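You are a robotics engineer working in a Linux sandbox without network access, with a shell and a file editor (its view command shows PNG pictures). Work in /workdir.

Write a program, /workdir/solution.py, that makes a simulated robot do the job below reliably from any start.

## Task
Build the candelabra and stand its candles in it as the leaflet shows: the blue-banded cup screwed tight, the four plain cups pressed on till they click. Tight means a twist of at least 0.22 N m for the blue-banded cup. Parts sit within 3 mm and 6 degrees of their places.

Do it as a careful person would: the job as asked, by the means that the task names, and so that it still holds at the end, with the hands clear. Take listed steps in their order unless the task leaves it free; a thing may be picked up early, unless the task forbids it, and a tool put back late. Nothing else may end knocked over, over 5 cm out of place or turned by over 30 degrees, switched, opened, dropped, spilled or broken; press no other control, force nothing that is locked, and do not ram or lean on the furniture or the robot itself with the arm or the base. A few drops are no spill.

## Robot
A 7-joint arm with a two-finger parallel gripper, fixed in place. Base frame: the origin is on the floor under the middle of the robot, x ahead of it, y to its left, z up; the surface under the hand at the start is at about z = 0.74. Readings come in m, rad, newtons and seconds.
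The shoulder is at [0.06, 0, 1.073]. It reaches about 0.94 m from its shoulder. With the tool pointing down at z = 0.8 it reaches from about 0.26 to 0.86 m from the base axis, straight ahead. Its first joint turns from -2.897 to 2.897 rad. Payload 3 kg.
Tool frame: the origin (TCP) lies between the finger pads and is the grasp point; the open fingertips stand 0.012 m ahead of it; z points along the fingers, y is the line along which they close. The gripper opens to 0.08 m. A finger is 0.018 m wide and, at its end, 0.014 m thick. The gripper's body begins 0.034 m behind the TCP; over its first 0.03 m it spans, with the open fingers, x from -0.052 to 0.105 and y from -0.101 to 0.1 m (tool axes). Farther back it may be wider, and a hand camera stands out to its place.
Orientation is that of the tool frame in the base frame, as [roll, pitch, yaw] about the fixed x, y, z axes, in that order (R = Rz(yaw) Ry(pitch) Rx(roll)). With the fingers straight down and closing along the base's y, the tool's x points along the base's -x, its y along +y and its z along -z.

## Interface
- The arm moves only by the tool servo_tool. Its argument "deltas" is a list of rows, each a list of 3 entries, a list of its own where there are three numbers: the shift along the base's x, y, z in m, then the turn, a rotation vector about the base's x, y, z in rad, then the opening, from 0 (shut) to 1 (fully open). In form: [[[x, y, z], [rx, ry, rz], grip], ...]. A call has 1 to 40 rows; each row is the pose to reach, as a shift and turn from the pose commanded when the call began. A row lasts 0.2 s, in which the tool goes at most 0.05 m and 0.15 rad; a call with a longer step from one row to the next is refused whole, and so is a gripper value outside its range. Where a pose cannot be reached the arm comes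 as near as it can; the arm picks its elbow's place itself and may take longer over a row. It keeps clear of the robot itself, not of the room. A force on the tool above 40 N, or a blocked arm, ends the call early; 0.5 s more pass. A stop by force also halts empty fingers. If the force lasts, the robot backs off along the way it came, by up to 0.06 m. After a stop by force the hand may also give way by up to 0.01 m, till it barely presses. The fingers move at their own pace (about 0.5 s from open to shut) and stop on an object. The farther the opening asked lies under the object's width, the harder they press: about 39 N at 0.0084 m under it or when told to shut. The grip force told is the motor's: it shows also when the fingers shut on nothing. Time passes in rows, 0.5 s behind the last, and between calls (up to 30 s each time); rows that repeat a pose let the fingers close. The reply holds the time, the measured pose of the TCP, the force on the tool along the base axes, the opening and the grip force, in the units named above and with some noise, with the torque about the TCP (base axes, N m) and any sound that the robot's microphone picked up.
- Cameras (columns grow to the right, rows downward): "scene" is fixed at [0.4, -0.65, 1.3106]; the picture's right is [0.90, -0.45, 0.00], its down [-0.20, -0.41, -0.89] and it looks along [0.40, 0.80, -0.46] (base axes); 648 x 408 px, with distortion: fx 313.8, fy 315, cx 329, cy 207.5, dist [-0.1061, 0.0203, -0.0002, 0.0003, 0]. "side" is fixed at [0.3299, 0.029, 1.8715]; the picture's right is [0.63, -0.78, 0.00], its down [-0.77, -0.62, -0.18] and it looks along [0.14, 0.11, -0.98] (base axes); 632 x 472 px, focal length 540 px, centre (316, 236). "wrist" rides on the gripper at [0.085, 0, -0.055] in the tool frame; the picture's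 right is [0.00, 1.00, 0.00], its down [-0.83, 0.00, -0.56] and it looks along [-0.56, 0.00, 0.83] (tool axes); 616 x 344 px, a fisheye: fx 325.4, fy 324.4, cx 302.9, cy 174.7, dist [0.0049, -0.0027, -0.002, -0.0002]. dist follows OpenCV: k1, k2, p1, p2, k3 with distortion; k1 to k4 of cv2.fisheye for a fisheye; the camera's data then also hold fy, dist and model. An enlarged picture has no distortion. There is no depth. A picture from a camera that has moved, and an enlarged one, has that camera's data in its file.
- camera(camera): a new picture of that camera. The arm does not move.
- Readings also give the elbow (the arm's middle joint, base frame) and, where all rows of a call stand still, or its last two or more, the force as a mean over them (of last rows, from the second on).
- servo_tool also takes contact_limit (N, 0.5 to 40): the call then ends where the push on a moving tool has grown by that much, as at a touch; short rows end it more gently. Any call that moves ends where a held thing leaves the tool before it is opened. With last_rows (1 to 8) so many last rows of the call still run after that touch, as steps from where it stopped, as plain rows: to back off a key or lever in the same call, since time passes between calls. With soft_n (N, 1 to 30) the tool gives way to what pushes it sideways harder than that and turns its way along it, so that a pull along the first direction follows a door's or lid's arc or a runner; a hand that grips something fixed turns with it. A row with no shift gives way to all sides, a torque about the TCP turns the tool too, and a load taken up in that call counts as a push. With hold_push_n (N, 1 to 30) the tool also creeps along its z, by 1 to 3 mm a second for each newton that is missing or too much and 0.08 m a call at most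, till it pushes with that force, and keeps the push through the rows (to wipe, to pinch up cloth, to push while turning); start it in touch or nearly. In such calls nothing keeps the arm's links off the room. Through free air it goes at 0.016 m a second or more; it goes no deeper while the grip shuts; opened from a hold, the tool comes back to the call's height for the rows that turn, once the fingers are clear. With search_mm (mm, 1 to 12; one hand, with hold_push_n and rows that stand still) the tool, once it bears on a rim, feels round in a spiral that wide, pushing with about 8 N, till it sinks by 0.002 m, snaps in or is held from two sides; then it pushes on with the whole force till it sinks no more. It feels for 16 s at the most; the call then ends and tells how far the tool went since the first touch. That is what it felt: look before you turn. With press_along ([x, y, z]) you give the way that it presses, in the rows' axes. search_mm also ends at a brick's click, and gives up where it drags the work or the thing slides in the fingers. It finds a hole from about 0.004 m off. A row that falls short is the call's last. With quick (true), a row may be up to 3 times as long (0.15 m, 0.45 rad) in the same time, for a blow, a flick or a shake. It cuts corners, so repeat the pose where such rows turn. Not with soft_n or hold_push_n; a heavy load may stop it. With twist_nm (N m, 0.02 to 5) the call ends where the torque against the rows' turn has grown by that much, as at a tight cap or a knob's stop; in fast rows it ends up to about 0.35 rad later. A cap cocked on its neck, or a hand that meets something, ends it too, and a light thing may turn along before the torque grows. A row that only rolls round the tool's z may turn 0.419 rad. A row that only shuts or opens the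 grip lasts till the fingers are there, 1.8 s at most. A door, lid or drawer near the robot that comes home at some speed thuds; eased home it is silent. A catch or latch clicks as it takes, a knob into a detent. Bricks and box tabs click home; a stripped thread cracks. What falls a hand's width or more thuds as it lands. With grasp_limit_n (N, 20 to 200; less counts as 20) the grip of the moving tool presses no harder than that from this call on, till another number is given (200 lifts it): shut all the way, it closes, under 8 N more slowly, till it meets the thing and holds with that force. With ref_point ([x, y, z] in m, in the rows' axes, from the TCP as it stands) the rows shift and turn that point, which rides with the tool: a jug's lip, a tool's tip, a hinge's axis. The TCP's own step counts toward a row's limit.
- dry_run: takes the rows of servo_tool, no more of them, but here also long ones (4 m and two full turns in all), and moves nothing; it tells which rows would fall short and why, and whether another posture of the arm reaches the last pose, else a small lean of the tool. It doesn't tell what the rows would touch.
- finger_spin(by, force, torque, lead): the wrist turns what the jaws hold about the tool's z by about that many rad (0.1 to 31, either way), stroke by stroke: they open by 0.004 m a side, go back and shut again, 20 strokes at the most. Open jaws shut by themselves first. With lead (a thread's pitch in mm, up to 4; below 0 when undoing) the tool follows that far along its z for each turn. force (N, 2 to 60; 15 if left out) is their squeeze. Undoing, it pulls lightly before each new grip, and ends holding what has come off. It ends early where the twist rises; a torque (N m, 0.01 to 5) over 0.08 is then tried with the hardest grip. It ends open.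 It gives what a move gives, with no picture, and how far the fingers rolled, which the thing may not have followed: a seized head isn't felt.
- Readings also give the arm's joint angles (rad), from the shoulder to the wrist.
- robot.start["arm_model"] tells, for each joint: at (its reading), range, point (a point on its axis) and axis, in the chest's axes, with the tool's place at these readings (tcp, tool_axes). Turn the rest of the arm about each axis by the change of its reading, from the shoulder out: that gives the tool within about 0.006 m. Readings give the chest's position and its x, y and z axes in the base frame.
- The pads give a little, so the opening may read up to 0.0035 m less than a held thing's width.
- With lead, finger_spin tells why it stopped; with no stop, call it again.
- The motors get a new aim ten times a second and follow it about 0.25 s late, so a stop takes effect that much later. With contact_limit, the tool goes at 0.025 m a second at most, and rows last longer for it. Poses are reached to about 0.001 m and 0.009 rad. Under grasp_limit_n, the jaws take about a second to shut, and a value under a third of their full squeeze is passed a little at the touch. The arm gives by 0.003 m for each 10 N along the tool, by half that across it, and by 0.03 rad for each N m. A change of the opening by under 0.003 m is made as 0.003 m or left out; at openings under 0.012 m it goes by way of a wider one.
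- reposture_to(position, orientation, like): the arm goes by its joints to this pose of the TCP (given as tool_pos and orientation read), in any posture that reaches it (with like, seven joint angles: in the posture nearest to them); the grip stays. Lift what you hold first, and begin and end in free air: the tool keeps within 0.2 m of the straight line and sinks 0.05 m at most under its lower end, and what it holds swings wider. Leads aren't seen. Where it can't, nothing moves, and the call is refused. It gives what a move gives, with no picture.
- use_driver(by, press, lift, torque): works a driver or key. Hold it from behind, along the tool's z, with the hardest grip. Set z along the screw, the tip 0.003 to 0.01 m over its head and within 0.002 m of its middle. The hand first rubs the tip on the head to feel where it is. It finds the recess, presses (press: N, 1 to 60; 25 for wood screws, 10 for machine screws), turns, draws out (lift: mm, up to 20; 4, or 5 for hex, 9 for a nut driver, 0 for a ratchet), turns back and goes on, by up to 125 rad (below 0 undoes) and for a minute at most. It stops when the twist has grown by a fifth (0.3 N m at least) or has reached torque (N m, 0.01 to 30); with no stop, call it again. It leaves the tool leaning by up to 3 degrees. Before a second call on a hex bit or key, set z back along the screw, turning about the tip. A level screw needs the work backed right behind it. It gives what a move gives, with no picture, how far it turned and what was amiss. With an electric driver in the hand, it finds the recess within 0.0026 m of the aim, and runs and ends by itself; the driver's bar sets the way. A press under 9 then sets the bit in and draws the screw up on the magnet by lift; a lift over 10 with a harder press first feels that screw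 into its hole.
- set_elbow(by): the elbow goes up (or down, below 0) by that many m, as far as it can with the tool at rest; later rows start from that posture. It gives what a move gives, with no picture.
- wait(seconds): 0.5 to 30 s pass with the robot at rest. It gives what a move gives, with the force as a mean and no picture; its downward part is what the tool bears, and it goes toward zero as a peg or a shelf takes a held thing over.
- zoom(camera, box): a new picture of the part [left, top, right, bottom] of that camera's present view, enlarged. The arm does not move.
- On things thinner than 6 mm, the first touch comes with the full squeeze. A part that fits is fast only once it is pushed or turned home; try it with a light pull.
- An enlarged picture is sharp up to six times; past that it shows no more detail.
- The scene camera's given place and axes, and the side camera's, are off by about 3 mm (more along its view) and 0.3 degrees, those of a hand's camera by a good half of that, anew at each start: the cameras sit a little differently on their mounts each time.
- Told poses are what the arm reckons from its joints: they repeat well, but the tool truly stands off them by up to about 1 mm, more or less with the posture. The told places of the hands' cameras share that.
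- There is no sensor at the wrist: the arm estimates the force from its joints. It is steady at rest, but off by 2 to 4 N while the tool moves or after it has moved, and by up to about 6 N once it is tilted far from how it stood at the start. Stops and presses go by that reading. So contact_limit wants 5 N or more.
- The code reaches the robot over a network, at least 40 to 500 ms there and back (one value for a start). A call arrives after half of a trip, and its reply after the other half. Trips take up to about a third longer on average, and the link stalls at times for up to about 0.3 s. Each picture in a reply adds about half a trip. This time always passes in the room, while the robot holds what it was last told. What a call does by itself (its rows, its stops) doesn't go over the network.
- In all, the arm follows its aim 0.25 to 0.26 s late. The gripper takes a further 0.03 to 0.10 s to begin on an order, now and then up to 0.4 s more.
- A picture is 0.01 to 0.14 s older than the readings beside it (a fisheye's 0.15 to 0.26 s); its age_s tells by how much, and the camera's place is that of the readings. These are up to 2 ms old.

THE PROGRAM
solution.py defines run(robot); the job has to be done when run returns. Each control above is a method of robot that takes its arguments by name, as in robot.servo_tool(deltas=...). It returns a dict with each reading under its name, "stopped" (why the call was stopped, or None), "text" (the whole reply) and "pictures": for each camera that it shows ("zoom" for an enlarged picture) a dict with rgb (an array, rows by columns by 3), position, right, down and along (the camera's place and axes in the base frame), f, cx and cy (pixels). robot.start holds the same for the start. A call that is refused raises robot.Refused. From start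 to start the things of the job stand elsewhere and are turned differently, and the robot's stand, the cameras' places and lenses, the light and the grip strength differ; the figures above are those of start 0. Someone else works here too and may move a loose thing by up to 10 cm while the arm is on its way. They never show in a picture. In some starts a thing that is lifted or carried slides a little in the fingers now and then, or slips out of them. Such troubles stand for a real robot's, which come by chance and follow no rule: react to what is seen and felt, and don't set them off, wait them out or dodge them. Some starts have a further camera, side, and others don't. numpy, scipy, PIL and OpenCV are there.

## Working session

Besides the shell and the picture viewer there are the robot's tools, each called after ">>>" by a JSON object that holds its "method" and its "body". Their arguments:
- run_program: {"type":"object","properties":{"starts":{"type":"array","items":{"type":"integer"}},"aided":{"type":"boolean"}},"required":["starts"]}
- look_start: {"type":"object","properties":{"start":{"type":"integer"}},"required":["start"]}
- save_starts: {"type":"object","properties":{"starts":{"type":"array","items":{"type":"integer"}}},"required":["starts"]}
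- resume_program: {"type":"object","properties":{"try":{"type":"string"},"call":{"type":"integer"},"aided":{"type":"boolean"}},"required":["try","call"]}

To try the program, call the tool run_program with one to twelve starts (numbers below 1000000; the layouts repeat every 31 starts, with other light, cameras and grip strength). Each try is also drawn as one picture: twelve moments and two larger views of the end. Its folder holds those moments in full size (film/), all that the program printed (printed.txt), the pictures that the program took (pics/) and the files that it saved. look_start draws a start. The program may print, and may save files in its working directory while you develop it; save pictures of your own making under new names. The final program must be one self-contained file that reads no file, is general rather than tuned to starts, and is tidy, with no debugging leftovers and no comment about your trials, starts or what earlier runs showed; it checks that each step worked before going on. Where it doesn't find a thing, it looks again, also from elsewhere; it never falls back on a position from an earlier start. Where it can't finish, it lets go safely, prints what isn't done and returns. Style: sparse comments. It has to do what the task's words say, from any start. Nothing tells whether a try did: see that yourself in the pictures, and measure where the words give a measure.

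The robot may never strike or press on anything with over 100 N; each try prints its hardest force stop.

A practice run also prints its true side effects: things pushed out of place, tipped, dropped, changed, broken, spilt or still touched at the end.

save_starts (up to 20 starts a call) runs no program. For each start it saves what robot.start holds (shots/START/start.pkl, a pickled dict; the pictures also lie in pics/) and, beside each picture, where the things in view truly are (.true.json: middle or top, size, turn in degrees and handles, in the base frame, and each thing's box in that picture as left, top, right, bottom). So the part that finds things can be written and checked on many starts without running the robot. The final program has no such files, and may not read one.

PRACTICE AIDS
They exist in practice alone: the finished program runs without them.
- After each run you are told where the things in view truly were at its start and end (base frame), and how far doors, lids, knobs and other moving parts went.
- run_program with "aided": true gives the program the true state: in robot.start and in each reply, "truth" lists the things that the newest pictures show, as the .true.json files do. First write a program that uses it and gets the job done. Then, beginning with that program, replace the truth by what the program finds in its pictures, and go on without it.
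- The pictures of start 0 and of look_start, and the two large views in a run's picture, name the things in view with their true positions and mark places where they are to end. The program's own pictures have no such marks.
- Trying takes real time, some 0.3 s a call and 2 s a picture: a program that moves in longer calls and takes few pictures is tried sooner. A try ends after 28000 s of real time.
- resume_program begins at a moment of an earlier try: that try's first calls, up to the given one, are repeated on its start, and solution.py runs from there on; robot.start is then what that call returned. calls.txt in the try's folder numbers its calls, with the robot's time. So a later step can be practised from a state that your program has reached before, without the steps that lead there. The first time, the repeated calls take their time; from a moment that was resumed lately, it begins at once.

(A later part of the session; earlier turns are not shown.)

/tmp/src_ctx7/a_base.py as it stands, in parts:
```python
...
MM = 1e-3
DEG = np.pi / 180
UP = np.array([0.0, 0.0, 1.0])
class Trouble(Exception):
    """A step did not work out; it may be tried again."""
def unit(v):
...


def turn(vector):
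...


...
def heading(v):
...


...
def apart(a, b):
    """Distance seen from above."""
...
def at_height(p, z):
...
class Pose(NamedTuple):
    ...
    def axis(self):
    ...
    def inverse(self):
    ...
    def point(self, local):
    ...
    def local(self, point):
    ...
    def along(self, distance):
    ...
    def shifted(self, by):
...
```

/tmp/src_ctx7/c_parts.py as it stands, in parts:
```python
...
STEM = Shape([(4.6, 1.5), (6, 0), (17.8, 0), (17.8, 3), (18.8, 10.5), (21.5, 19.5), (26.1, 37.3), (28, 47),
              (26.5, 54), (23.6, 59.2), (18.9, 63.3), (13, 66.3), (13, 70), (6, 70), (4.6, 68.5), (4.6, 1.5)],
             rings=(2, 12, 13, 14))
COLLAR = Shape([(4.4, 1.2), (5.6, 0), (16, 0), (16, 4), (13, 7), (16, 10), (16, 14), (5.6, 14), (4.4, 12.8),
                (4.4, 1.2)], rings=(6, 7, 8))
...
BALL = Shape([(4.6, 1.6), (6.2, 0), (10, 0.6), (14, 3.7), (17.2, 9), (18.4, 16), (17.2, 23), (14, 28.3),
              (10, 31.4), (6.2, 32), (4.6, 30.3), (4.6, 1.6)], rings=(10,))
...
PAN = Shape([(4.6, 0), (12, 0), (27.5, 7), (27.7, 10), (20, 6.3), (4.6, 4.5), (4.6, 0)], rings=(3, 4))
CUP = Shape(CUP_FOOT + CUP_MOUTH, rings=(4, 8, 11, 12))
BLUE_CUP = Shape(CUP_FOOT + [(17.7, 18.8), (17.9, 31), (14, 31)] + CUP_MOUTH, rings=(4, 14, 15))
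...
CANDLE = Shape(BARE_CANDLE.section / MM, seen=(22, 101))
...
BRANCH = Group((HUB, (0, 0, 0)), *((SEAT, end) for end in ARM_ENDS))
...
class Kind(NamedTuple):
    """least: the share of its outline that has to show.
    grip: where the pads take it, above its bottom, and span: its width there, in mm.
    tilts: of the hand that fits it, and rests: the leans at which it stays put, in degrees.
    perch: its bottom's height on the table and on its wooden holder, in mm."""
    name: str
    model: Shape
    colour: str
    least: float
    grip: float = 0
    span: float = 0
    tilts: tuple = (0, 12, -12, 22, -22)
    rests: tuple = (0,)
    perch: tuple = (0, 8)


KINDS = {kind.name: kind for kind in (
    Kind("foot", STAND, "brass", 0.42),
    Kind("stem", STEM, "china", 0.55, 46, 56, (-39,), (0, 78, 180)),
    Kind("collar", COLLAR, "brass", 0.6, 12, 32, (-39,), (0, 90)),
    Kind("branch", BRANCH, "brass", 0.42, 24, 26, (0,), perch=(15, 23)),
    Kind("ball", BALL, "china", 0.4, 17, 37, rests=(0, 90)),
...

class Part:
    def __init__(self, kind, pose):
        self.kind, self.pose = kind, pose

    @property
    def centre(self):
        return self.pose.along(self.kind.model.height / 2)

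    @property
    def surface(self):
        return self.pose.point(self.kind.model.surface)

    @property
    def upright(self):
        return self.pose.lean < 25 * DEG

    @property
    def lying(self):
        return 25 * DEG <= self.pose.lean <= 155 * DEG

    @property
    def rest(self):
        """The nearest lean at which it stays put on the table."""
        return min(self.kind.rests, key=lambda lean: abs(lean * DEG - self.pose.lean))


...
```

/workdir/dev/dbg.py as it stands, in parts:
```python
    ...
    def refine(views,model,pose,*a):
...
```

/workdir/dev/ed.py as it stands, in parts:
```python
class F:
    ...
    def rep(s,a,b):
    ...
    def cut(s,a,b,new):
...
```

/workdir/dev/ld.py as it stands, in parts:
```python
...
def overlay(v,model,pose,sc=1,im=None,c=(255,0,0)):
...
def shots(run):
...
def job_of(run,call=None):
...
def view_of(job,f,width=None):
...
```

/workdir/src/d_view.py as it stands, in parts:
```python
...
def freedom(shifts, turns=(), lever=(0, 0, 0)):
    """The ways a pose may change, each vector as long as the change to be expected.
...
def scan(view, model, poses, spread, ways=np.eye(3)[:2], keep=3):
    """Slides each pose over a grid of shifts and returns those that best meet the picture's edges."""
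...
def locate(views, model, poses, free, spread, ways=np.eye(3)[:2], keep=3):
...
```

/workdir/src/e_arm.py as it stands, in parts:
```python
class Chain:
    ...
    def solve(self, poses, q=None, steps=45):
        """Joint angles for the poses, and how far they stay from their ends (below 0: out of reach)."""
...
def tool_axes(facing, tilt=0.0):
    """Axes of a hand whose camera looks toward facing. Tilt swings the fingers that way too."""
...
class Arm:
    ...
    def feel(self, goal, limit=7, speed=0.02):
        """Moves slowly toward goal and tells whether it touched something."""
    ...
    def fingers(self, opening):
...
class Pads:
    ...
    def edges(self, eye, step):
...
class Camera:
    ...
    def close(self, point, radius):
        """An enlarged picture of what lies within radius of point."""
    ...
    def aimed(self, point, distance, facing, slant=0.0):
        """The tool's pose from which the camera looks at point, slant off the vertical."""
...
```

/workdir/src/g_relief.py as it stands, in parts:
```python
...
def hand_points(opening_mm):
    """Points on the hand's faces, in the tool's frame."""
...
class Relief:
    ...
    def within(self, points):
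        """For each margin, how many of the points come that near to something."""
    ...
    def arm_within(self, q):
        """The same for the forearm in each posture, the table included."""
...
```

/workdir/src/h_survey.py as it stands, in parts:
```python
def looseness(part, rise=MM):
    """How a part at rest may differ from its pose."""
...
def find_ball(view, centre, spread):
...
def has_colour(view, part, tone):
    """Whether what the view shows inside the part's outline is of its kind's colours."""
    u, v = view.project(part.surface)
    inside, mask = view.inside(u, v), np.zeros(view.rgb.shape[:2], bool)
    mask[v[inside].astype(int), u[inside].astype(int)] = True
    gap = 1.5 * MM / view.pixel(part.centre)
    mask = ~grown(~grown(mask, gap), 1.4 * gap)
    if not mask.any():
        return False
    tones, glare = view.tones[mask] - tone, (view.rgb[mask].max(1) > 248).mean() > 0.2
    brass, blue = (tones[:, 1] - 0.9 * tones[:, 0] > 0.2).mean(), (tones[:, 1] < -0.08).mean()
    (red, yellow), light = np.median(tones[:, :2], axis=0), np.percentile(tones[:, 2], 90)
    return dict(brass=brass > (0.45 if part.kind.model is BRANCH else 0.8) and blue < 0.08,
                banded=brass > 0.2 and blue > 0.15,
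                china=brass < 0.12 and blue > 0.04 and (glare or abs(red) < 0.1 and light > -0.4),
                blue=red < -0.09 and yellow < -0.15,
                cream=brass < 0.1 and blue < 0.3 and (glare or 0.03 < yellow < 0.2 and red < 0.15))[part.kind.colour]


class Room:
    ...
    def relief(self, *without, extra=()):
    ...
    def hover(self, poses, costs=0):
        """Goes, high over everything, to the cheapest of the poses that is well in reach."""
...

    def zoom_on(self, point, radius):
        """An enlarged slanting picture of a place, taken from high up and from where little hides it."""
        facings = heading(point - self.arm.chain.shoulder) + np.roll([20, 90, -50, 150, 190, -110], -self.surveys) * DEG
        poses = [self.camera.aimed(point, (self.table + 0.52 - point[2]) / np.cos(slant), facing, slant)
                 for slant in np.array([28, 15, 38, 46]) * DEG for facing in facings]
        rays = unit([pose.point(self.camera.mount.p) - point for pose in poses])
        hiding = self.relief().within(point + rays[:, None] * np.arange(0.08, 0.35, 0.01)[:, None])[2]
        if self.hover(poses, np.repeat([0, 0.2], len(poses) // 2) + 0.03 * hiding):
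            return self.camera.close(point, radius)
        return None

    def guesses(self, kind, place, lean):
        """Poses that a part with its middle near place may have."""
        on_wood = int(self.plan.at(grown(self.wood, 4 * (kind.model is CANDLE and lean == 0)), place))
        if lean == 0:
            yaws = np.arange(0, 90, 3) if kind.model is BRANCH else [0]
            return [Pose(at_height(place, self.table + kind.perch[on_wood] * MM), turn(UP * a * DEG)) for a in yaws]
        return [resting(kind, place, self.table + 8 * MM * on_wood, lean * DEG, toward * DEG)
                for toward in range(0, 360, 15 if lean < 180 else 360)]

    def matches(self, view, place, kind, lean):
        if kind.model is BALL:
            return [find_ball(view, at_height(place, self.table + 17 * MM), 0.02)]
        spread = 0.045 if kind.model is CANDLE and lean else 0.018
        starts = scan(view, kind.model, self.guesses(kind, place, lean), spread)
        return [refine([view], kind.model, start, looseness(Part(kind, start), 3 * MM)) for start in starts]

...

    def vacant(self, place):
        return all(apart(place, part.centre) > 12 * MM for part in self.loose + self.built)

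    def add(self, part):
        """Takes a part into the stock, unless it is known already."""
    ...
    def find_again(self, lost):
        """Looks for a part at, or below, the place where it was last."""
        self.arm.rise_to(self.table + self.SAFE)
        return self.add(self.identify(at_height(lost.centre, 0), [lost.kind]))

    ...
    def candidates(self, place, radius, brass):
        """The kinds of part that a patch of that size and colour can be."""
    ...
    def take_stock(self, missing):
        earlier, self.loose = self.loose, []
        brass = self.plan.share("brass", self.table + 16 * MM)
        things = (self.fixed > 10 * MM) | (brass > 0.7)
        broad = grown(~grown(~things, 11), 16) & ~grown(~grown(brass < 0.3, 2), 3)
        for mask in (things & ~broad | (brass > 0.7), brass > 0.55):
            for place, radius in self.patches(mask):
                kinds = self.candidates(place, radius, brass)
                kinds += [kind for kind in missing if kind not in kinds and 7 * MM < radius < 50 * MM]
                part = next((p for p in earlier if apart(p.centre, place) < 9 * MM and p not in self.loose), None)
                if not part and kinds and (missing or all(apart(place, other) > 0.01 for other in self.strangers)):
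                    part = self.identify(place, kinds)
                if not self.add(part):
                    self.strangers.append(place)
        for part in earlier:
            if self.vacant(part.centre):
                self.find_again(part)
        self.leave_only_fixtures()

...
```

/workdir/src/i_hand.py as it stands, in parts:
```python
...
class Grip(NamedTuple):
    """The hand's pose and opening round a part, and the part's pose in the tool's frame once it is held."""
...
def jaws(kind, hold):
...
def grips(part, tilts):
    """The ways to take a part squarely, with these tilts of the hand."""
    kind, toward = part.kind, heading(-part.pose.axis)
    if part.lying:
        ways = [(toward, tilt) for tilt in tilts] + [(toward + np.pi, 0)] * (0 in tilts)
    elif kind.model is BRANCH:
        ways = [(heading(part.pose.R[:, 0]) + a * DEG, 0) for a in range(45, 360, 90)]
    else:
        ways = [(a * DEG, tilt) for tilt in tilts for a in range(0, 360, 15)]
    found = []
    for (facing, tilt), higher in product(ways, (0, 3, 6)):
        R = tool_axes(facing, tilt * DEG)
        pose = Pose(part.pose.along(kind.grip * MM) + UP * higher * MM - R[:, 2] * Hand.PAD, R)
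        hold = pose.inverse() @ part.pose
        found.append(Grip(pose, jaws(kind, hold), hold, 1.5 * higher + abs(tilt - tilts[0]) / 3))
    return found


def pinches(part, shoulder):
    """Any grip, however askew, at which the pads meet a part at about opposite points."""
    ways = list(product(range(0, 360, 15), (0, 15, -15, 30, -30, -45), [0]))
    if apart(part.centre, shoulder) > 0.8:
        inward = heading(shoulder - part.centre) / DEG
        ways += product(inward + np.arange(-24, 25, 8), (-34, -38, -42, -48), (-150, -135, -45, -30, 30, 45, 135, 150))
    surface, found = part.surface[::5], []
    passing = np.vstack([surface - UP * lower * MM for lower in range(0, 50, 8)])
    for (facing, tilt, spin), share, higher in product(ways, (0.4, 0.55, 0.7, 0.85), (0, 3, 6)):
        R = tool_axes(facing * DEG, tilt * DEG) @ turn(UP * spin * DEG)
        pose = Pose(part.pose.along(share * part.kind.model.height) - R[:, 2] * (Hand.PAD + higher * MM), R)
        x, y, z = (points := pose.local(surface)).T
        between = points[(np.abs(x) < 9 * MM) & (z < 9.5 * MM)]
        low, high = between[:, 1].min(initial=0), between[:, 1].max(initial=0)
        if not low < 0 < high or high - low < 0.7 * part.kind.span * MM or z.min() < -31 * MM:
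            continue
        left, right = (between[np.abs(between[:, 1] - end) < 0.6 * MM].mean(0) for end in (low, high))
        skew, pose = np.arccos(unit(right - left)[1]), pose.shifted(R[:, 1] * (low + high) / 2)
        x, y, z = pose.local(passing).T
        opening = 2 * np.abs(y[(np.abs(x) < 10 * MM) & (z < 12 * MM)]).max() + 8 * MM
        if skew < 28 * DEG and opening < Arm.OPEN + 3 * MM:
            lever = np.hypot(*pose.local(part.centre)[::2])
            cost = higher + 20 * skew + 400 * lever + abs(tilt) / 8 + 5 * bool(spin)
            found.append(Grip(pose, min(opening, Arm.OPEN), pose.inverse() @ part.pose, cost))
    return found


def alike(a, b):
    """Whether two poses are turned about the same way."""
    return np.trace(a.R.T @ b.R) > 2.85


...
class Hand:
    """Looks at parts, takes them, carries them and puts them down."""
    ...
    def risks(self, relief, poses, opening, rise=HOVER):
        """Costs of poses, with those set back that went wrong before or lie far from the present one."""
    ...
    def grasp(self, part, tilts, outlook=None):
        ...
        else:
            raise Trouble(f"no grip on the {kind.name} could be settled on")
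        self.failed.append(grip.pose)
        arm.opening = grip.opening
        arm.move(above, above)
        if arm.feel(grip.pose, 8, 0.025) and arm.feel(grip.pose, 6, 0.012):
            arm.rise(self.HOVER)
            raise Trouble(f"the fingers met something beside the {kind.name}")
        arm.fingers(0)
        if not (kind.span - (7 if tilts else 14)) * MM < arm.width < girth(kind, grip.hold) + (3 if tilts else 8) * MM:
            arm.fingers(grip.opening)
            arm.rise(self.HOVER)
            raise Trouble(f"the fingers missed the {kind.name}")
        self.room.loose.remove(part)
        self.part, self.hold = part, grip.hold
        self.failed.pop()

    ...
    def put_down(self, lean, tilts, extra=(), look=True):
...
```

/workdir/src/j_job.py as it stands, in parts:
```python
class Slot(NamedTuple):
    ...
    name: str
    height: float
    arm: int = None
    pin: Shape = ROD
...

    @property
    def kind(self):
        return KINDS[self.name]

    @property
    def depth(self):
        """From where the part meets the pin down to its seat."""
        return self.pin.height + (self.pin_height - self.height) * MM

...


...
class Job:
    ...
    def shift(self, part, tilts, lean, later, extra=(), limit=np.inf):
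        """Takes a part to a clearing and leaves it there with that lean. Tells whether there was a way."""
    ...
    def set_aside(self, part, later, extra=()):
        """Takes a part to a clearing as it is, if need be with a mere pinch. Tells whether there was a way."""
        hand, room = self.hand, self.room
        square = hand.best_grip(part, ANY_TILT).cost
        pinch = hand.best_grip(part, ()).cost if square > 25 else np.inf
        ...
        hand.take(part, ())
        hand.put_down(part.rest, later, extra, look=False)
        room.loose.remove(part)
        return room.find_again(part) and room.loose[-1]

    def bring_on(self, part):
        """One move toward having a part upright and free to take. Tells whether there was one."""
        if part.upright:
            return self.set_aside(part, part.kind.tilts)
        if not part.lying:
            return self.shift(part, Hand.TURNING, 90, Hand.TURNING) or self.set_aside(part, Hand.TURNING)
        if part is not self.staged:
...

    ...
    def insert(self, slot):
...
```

```bash
cd /workdir && cp -r src /tmp/src_ctx9_a && python - <<'EOF'
import sys; sys.path.insert(0,'dev')
from ed import F
F('src/c_parts.py').rep('''    tilts: of the hand that fits it, and rests: the leans at which it stays put, in degrees.
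''','''    tilts: of the hand that fits it, in degrees, like the leans at which it stays put (rests) or may be propped.
''').rep('''    rests: tuple = (0,)
    perch''','''    rests: tuple = (0,)
    propped: tuple = ()
    perch''').cut('    Kind("stem"','\n\nclass Part','''    Kind("stem", STEM, "china", 0.55, 46, 56, (-39,), (0, 78, 180), (62, 95)),
    Kind("collar", COLLAR, "brass", 0.6, 12, 32, (-39,), (0, 90), (16, 34, 70)),
    Kind("branch", BRANCH, "brass", 0.42, 24, 26, (0,), perch=(15, 23)),
    Kind("ball", BALL, "china", 0.4, 17, 37, rests=(0, 90)),
    Kind("pan", PAN, "china", 0.65, 8.5, 55.5, rests=(0, 180), propped=(14, 30, 150, 166), perch=(0, 20)),
    Kind("blue-banded cup", BLUE_CUP, "banded", 0.52, 25, 36, (0,), (0, 66, 90, 180), (76, 100, 55, 115)),
    Kind("plain cup", CUP, "brass", 0.58, 24, 30, rests=(0, 87.5, 180), propped=(76, 100, 55, 115)),
    Kind("blue candle", CANDLE, "blue", 0.7, 77, 21, rests=(0, 90), propped=(72, 108), perch=(0, 6)),
    Kind("cream candle", CANDLE, "cream", 0.75, 77, 21, rests=(0, 90), propped=(72, 108), perch=(0, 6)))}
''').rep('''    @property
    def rest(self):''','''    @property
    def flat(self):
        """Whether its widest part lies right on the ground, like an overturned pan's."""
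        return self.kind.model is PAN and self.pose.lean > 155 * DEG

    @property
    def rest(self):''')
F('src/h_survey.py').rep('''    if part.lying:
        return freedom(np.eye(3) * 5 * MM, unit([np.cross(UP, part.pose.axis), UP]) * 8 * DEG)
''','''    if 5 * DEG < part.pose.lean < 175 * DEG:
        across = np.cross(UP, part.pose.axis)
        return freedom(np.eye(3) * 5 * MM, unit([across, np.cross(part.pose.axis, across)]) * 8 * DEG)
''').rep('''china=brass < 0.12 and blue > 0.04 and (glare or abs(red) < 0.1 and light > -0.4),''','''china=brass < 0.12 and painted and (glare or abs(red) < 0.1 and light > -0.4),''').rep('''    return dict(brass=brass > (0.45''','''    painted = blue > 0.04 or part.kind.model is PAN and not part.upright
    return dict(brass=brass > (0.45''').cut('    def zoom_on','    def guesses','''    def zoom_on(self, point, radius, other_than=None):
        """An enlarged slanting picture of a place, taken from high up and from where little hides it."""
        facings = heading(point - self.arm.chain.shoulder) + np.roll([20, 90, -50, 150, 190, -110], -self.surveys) * DEG
        poses = [self.camera.aimed(point, (self.table + 0.52 - point[2]) / np.cos(slant), facing, slant)
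                 for slant in np.array([28, 15, 38, 46]) * DEG for facing in facings]
        rays = unit([pose.point(self.camera.mount.p) - point for pose in poses])
        hiding = self.relief().within(point + rays[:, None] * np.arange(0.08, 0.35, 0.01)[:, None])[2]
        costs = np.repeat([0, 0.2], len(poses) // 2) + 0.03 * hiding
        if other_than:
            costs += 5 * np.maximum(rays @ unit(other_than.eye - point) - 0.85, 0)
        return self.camera.close(point, radius) if self.hover(poses, costs) else None

''').cut('    def matches','    def vacant','''    def matches(self, view, place, kind, lean, spread):
        if kind.model is BALL:
            return [find_ball(view, at_height(place, self.table + 17 * MM), spread)]
        starts = scan(view, kind.model, self.guesses(kind, place, lean), spread)
        return [refine([view], kind.model, start, looseness(Part(kind, start), 3 * MM)) for start in starts]

    def recognise(self, view, place, kinds, spread):
        """The part of one of these kinds that the view shows near place, if any."""
        best, merit = None, 0.0
        for kind in kinds:
            for lean in kind.rests + kind.propped * bool(self.surveys or "cup" in kind.name):
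                needless = kind.model is BALL or merit and kind.model is CANDLE
                if merit > 0.25 and lean in kind.propped or lean and needless:
                    continue
                least = kind.least + 0.04 * (lean in kind.propped)
                for match in self.matches(view, place, kind, lean, 0.045 if kind.model is CANDLE and lean else spread):
                    if match.score - least > merit and has_colour(view, Part(kind, match.pose), self.plan.tone):
                        best, merit = Part(kind, match.pose), match.score - least
        if best:
            ray = best.centre - view.eye
            sunk = self.table - best.surface[:, 2].min()
            best.pose = best.pose.shifted(ray / ray[2] * max(sunk, 0))
        return best

    def confirm(self, part, view):
        """Checks a find, and how high it lies, with a picture from another side."""
        model, ray = part.kind.model, unit(view.eye - part.centre)
        other = self.zoom_on(part.centre, np.hypot(model.radius, model.height / 2) + 25 * MM, view)
        if not other:
            return part
        ways = [ray, unit(np.cross(ray, other.eye - part.centre)) / 10]
        match = locate([other, view], model, [part.pose], looseness(part, 5 * MM), 30 * MM, ways)
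        return Part(part.kind, match.pose) if match.score > part.kind.least - 0.08 else None

    def identify(self, place, kinds, spread=18 * MM):
        size = max(max(kind.model.radius, kind.model.height * 0.6) for kind in kinds)
        view = self.zoom_on(at_height(place, self.table + min(size * 0.6, 0.05)), size + spread + 2 * MM)
        part = view and self.recognise(view, place, kinds, spread)
        if part and part.kind.model is not BALL and (self.surveys or part.lying and part.kind.model is CANDLE):
            return self.confirm(part, view)
        return part

''').rep('''        return self.add(self.identify(at_height(lost.centre, 0), [lost.kind]))''','''        return any(self.add(self.identify(at_height(lost.centre, 0), [lost.kind], spread)) for spread in (0.018, 0.045))''').rep('''                kinds = self.candidates(place, radius, brass)
                kinds += [kind for kind in missing if kind not in kinds and 7 * MM < radius < 50 * MM]
                part = next((p for p in earlier if apart(p.centre, place) < 9 * MM and p not in self.loose), None)
                if not part and kinds and (missing or all(apart(place, other) > 0.01 for other in self.strangers)):
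                    part = self.identify(place, kinds)
''','''                likely = self.candidates(place, radius, brass)
                kinds = likely * all(apart(place, other) > 0.01 for other in self.strangers)
                kinds += [k for k in missing if k not in kinds and (k in likely or 7 * MM < radius < 50 * MM)]
                part = next((p for p in earlier if apart(p.centre, place) < 9 * MM and p not in self.loose), None)
                if not part and kinds:
                    part = self.identify(place, kinds)
''')
F('src/i_hand.py').rep('''        pose = Pose(part.pose.along(kind.grip * MM) + UP * higher * MM - R[:, 2] * Hand.PAD, R)
        hold = pose.inverse() @ part.pose
        found.append(Grip(pose, jaws(kind, hold), hold, 1.5 * higher + abs(tilt - tilts[0]) / 3))
''','''        contact = [9 * MM * np.sign(tilt), 0, 12 * MM] if part.flat else [0, 0, Hand.PAD]
        pose = Pose(part.pose.along(kind.grip * MM) + UP * higher * MM - R @ contact, R)
        hold = pose.inverse() @ part.pose
        cost = 1.5 * higher + abs(tilt - tilts[0]) / 3 + 60 * max(abs(hold.axis[1]) - 0.04, 0)
        found.append(Grip(pose, jaws(kind, hold), hold, cost))
''').cut('def pinches','def alike','''def wedge(points):
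    """By how much, in mm, what lies between the pads narrows within 3 mm of their edges. Much of it pops out."""
    x, y, z = points.T
    full, inner = (y[(np.abs(x) < 9 * MM - rim) & (z < 9.5 * MM - rim)] for rim in (0, 3 * MM))
    return (np.ptp(full) - np.ptp(inner)) / MM if len(inner) else np.inf


def pinches(part, shoulder):
    """Any grip, however askew, at which the pads meet a part at about opposite points."""
    ways = list(product(range(0, 360, 15), (0, 15, -15, 30, -30, -45), [0]))
    if apart(part.centre, shoulder) > 0.8:
        inward = heading(shoulder - part.centre) / DEG
        ways += product(inward + np.arange(-24, 25, 8), (-34, -38, -41, -46), (-150, -140, -40, -30, 30, 40, 140, 150))
    dense, found = part.surface, []
    surface = dense[::5]
    passing = np.vstack([surface - UP * lower * MM for lower in range(0, 50, 8)])
    for (facing, tilt, spin), share, higher in product(ways, (0.4, 0.55, 0.7, 0.85), (0, 2, 4, 6)):
        R = tool_axes(facing * DEG, tilt * DEG) @ turn(UP * spin * DEG)
        pose = Pose(part.pose.along(share * part.kind.model.height) - R[:, 2] * (Hand.PAD + higher * MM), R)
        x, y, z = (points := pose.local(surface)).T
        between = points[(np.abs(x) < 9 * MM) & (z < 9.5 * MM)]
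        low, high = between[:, 1].min(initial=0), between[:, 1].max(initial=0)
        if not low < 0 < high or high - low < 0.7 * part.kind.span * MM or z.min() < -31 * MM:
            continue
        left, right = (between[np.abs(between[:, 1] - end) < 0.6 * MM].mean(0) for end in (low, high))
        skew, pose = np.arccos(unit(right - left)[1]), pose.shifted(R[:, 1] * (low + high) / 2)
        x, y, z = pose.local(passing).T
        opening = 2 * np.abs(y[(np.abs(x) < 10 * MM) & (z < 12 * MM)]).max() + 8 * MM
        if skew < 28 * DEG and opening < Arm.OPEN + 3 * MM and (taper := wedge(pose.local(dense))) < 2.7:
            lever = np.hypot(*pose.local(part.centre)[::2])
            cost = higher + 20 * skew + 400 * lever + abs(tilt) / 8 + 5 * bool(spin) + 8 * taper ** 3
            found.append(Grip(pose, min(opening, Arm.OPEN), pose.inverse() @ part.pose, cost))
    return found


''').rep('''        arm.fingers(0)
        if not (kind.span''','''        if part.flat:
            arm.feel(grip.pose.shifted(-UP * 9 * MM), 6, 0.005)
            grip = grip._replace(hold=arm.pose.inverse() @ part.pose)
        arm.fingers(0)
        if not (kind.span''')
F('src/j_job.py').rep('''        hand.put_down(part.rest, later, extra, look=False)
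        room.loose.remove(part)
        return room.find_again(part) and room.loose[-1]
''','''        hand.put_down(part.rest, later, extra, look=False)
        return self.settled(part)

    def settled(self, part):
        """Finds how a part has come to rest that was let go unsteadily."""
        self.room.loose.remove(part)
        if not self.room.find_again(part):
            raise Trouble(f"the {part.kind.name} has rolled away")
        return self.room.loose[-1]
''').rep('''        hand, room = self.hand, self.room
        square =''','''        hand = self.hand
        square =''').rep('''        if not part.lying:
            return self.shift''','''        if part.flat and self.shift(part, Hand.TURNING, 84, Hand.TURNING):
            return self.settled(part)
        if not part.lying:
            return self.shift''')
EOF
cat > dev/t2.py <<'EOF'
exec(open('dev/ld.py').read())
for run in ('039_start42','039_start73','039_start104','039_start135'):
    job=job_of(run); room=job.room; ch=job.arm.chain
    stem=[p for p in room.loose if p.kind.name=='stem'][0]; stem.kind=KINDS['stem']
    stem.pose=Pose(np.array([.915,.266,room.table])); rel=room.relief(stem); t0=time.time()
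    g=pinches(stem,ch.shoulder); t1=time.time(); r=rel.risks([x.pose for x in g],[x.opening for x in g],.055); print(len(g),t1-t0,time.time()-t1)
    for i in np.argsort(np.where(r<125,r+[x.cost for x in g],999))[:3]:
        p=g[i].pose; print('pinch h%.0f f%.0f risk %.0f cost %.0f'%((p.p[2]-room.table)*1e3,heading(-p.R[:,0])/DEG,r[i],g[i].cost),'roll %.2f'%p.R[2,1],'%.2f'%wedge(p.local(stem.surface)),'hand',rel.within(p.point(hand_points(66))),'arm',rel.arm_within(ch.solve([p])[0])[:,0])
EOF
python dev/t2.py
```

```text
3430 3.043484687805176 2.0509815216064453
pinch h56 f-3 risk 18 cost 38 roll 0.31 1.17 hand [  0   0   0  47 383] arm [ 0  0  0  3 20]
pinch h56 f177 risk 20 cost 38 roll -0.31 1.17 hand [  0   0  20  82 345] arm [ 0  0  0  3 20]
pinch h55 f166 risk 17 cost 43 roll -0.40 1.33 hand [  0   0   0   5 279] arm [ 0  0  0  3 21]
3430 3.100508689880371 1.9753468036651611
pinch h56 f-3 risk 18 cost 38 roll 0.31 1.17 hand [  0   0   2  68 369] arm [ 0  0  0  3 20]
pinch h56 f177 risk 20 cost 38 roll -0.31 1.17 hand [  0   0  25 100 371] arm [ 0  0  0  3 20]
pinch h55 f166 risk 17 cost 43 roll -0.40 1.33 hand [  0   0   0   9 317] arm [ 0  0  0  3 20]
3430 3.0960476398468018 1.9874958992004395
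pinch h55 f-7 risk 20 cost 39 roll 0.42 1.20 hand [  0   0   2  44 426] arm [ 0  0  0  4 21]
pinch h55 f-14 risk 17 cost 43 roll 0.40 1.33 hand [  0   0   0  33 421] arm [ 0  0  0  2 20]
pinch h56 f80 risk 17 cost 43 roll -0.40 1.30 hand [  0   0   0  32 295] arm [ 0  0  0  4 20]
3430 3.0996811389923096 2.0566935539245605
pinch h56 f-3 risk 18 cost 38 roll 0.31 1.17 hand [  0   0   0  49 336] arm [ 0  0  0  3 18]
pinch h56 f177 risk 19 cost 38 roll -0.31 1.17 hand [  0   0  11  73 337] arm [ 0  0  0  3 17]
pinch h55 f166 risk 17 cost 43 roll -0.40 1.33 hand [  0   0   0   3 274] arm [ 0  0  0  4 18]
```

```bash
cd /workdir && cat dev/state.py dev/at.py; cat > dev/t3.py <<'EOF'
exec(open('dev/ld.py').read())
ims=[]
for run,call,name,xy in [('036_start35',277,'collar',(.510,.331)),('036_start35',742,'collar',(.510,.331)),('036_start45',422,'pan',(.298,.397)),('036_start45',492,'pan',(.298,.397)),('036_start45',807,'pan',(.298,.397)),('036_start45',688,'pan',(.353,.464)),('036_start45',991,'pan',(.353,.464))]:
    job=job_of(run,call); room=job.room; room.surveys=2; sh=shots(run); c=min(sh,key=lambda k:abs(k-call)); v=view_of(job,sh[c],.08); t0=time.time()
    part=room.recognise(v,np.array([*xy,0]),[KINDS[name]],.018)
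    k=320/v.rgb.shape[0]
    if part:
        sc=refine([v],part.kind.model,part.pose,looseness(part)).score
        print(run,c,part.centre*1e3-[0,0,740],'lean %.0f@%.0f'%(part.pose.lean/DEG,heading(part.pose.axis)/DEG),'%.2f'%sc,'%.1fs'%(time.time()-t0)); im=overlay(v,part.kind.model,part.pose,k)
    else: print(run,c,None); im=v.rgb
    ims.append(cv2.resize(np.clip(im,0,255).astype('u1'),(320,320)))
ims.append(ims[0]*0)
cv2.imwrite('pics/t.png',np.vstack([np.hstack(ims[:4]),np.hstack(ims[4:])])[...,::-1])
EOF
python dev/t3.py
```

```text
import pickle as _pk
def _names():
    g={('g',k):v for k,v in globals().items() if isinstance(v,(type,Shape,Group)) and getattr(v,'__module__','')==Pose.__module__}
    g.update({('k',k):v for k,v in KINDS.items()})
    return g
def dump_state(obj,path,robot=None):
    ids={id(v):k for k,v in _names().items()}
    class P(_pk.Pickler):
        def persistent_id(self,o):
            if o is robot and robot is not None: return ('robot','')
            if type(o).__name__=='function' and '<locals>' in o.__qualname__: return ('none','')
            if isinstance(o,list) and o and isinstance(o[0],tuple) and len(o[0])==2 and isinstance(o[0][1],dict) and 'grain' in o[0][1]: return ('none','')
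            if isinstance(o,dict) and 'pictures' in o and 'text' in o: return ('none','')
            return ids.get(id(o))
    with open(path,'wb') as f: P(f).dump(obj)
def load_state(path,robot=None):
    g=_names(); g[('robot','')]=robot; g[('none','')]=None
    class U(_pk.Unpickler):
        def persistent_load(self,k): return g[tuple(k)]
    with open(path,'rb') as f: return U(f).load()
import json
exec(open('dev/ld.py').read())
ims=[]
for spec in sys.argv[1:]:
    run,x,y,k=spec.split(','); job=job_of(run); sh=shots(run); P=np.array([float(x)/1e3,float(y)/1e3,.765]); c=[]
    for n,f in sh.items():
        if 'zoom' not in f or n<10: continue
        p=json.load(open(f[:-4]+'.json')); d=np.linalg.norm(np.cross(P-p['position'],p['along']))
        if d<.035: c.append((n,f))
    print(spec,[n for n,f in c])
    for n,f in c[::max(1,len(c)//int(k))][:int(k)]: ims.append(text(cv2.resize(np.array(pic(f)['rgb'])[...,:3].astype('u1'),(400,400),interpolation=cv2.INTER_AREA),'%s %d'%(run,n)))
save('pics/t.png',ims,4)
036_start35 277 [508.4  330.01  11.43] lean 19@-164 0.87 2.1s
036_start35 742 [509.81 329.69  11.57] lean 20@-164 0.79 2.0s
036_start45 422 [301.91 410.45  28.82] lean 158@-107 0.86 1.8s
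036_start45 492 [301.79 410.64  28.65] lean 158@-107 0.87 1.8s
036_start45 807 [302.4  409.55  30.63] lean 162@-103 0.81 1.9s
036_start45 688 [355.67 465.16  21.47] lean 179@106 0.96 1.9s
036_start45 991 [352.35 463.18  21.19] lean 178@-167 0.87 1.8s
```

```bash
cd /workdir && ls && wc -l src/*.py && cat build.sh && cat dev/resume.txt && cat dev/s_stem.py
```

```text
__pycache__
build.sh
dev
pics
runs
shots
solution.py
src
start0
   94 src/a_base.py
   76 src/b_shapes.py
   98 src/c_parts.py
  163 src/d_view.py
  248 src/e_arm.py
  147 src/f_room.py
   79 src/g_relief.py
  267 src/h_survey.py
  334 src/i_hand.py
  462 src/j_job.py
 1968 total
#!/bin/sh
# ./build.sh = final; ./build.sh d [state [script]] = with debug hooks
cd /workdir
if [ -n "$1" ]; then cat src/*.py | sed 's/\bprint(/print_(/' > solution.py; cat dev/dbg.py >> solution.py; echo $2 $3 > dev/resume.txt; else cat src/*.py > solution.py; fi
python -m py_compile solution.py
script /workdir/dev/s_stem.py
Job.ATTEMPTS=3
job.persist(job.get_ready)
_f=Arm.fingers
def _fing(self,o):
    _f(self,o)
    if o==0:
        v=job.camera.close(self.pose.p,.06); cv2.imwrite('fits/%04d_shut.jpg'%S['n'],v.rgb[...,::-1]); r=self.note(proxy.wait(seconds=.5)); log('  after shut',r['width'],r['grip_force'],r['contact_force'])
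Arm.fingers=_fing
job.persist(job.go_on)
```

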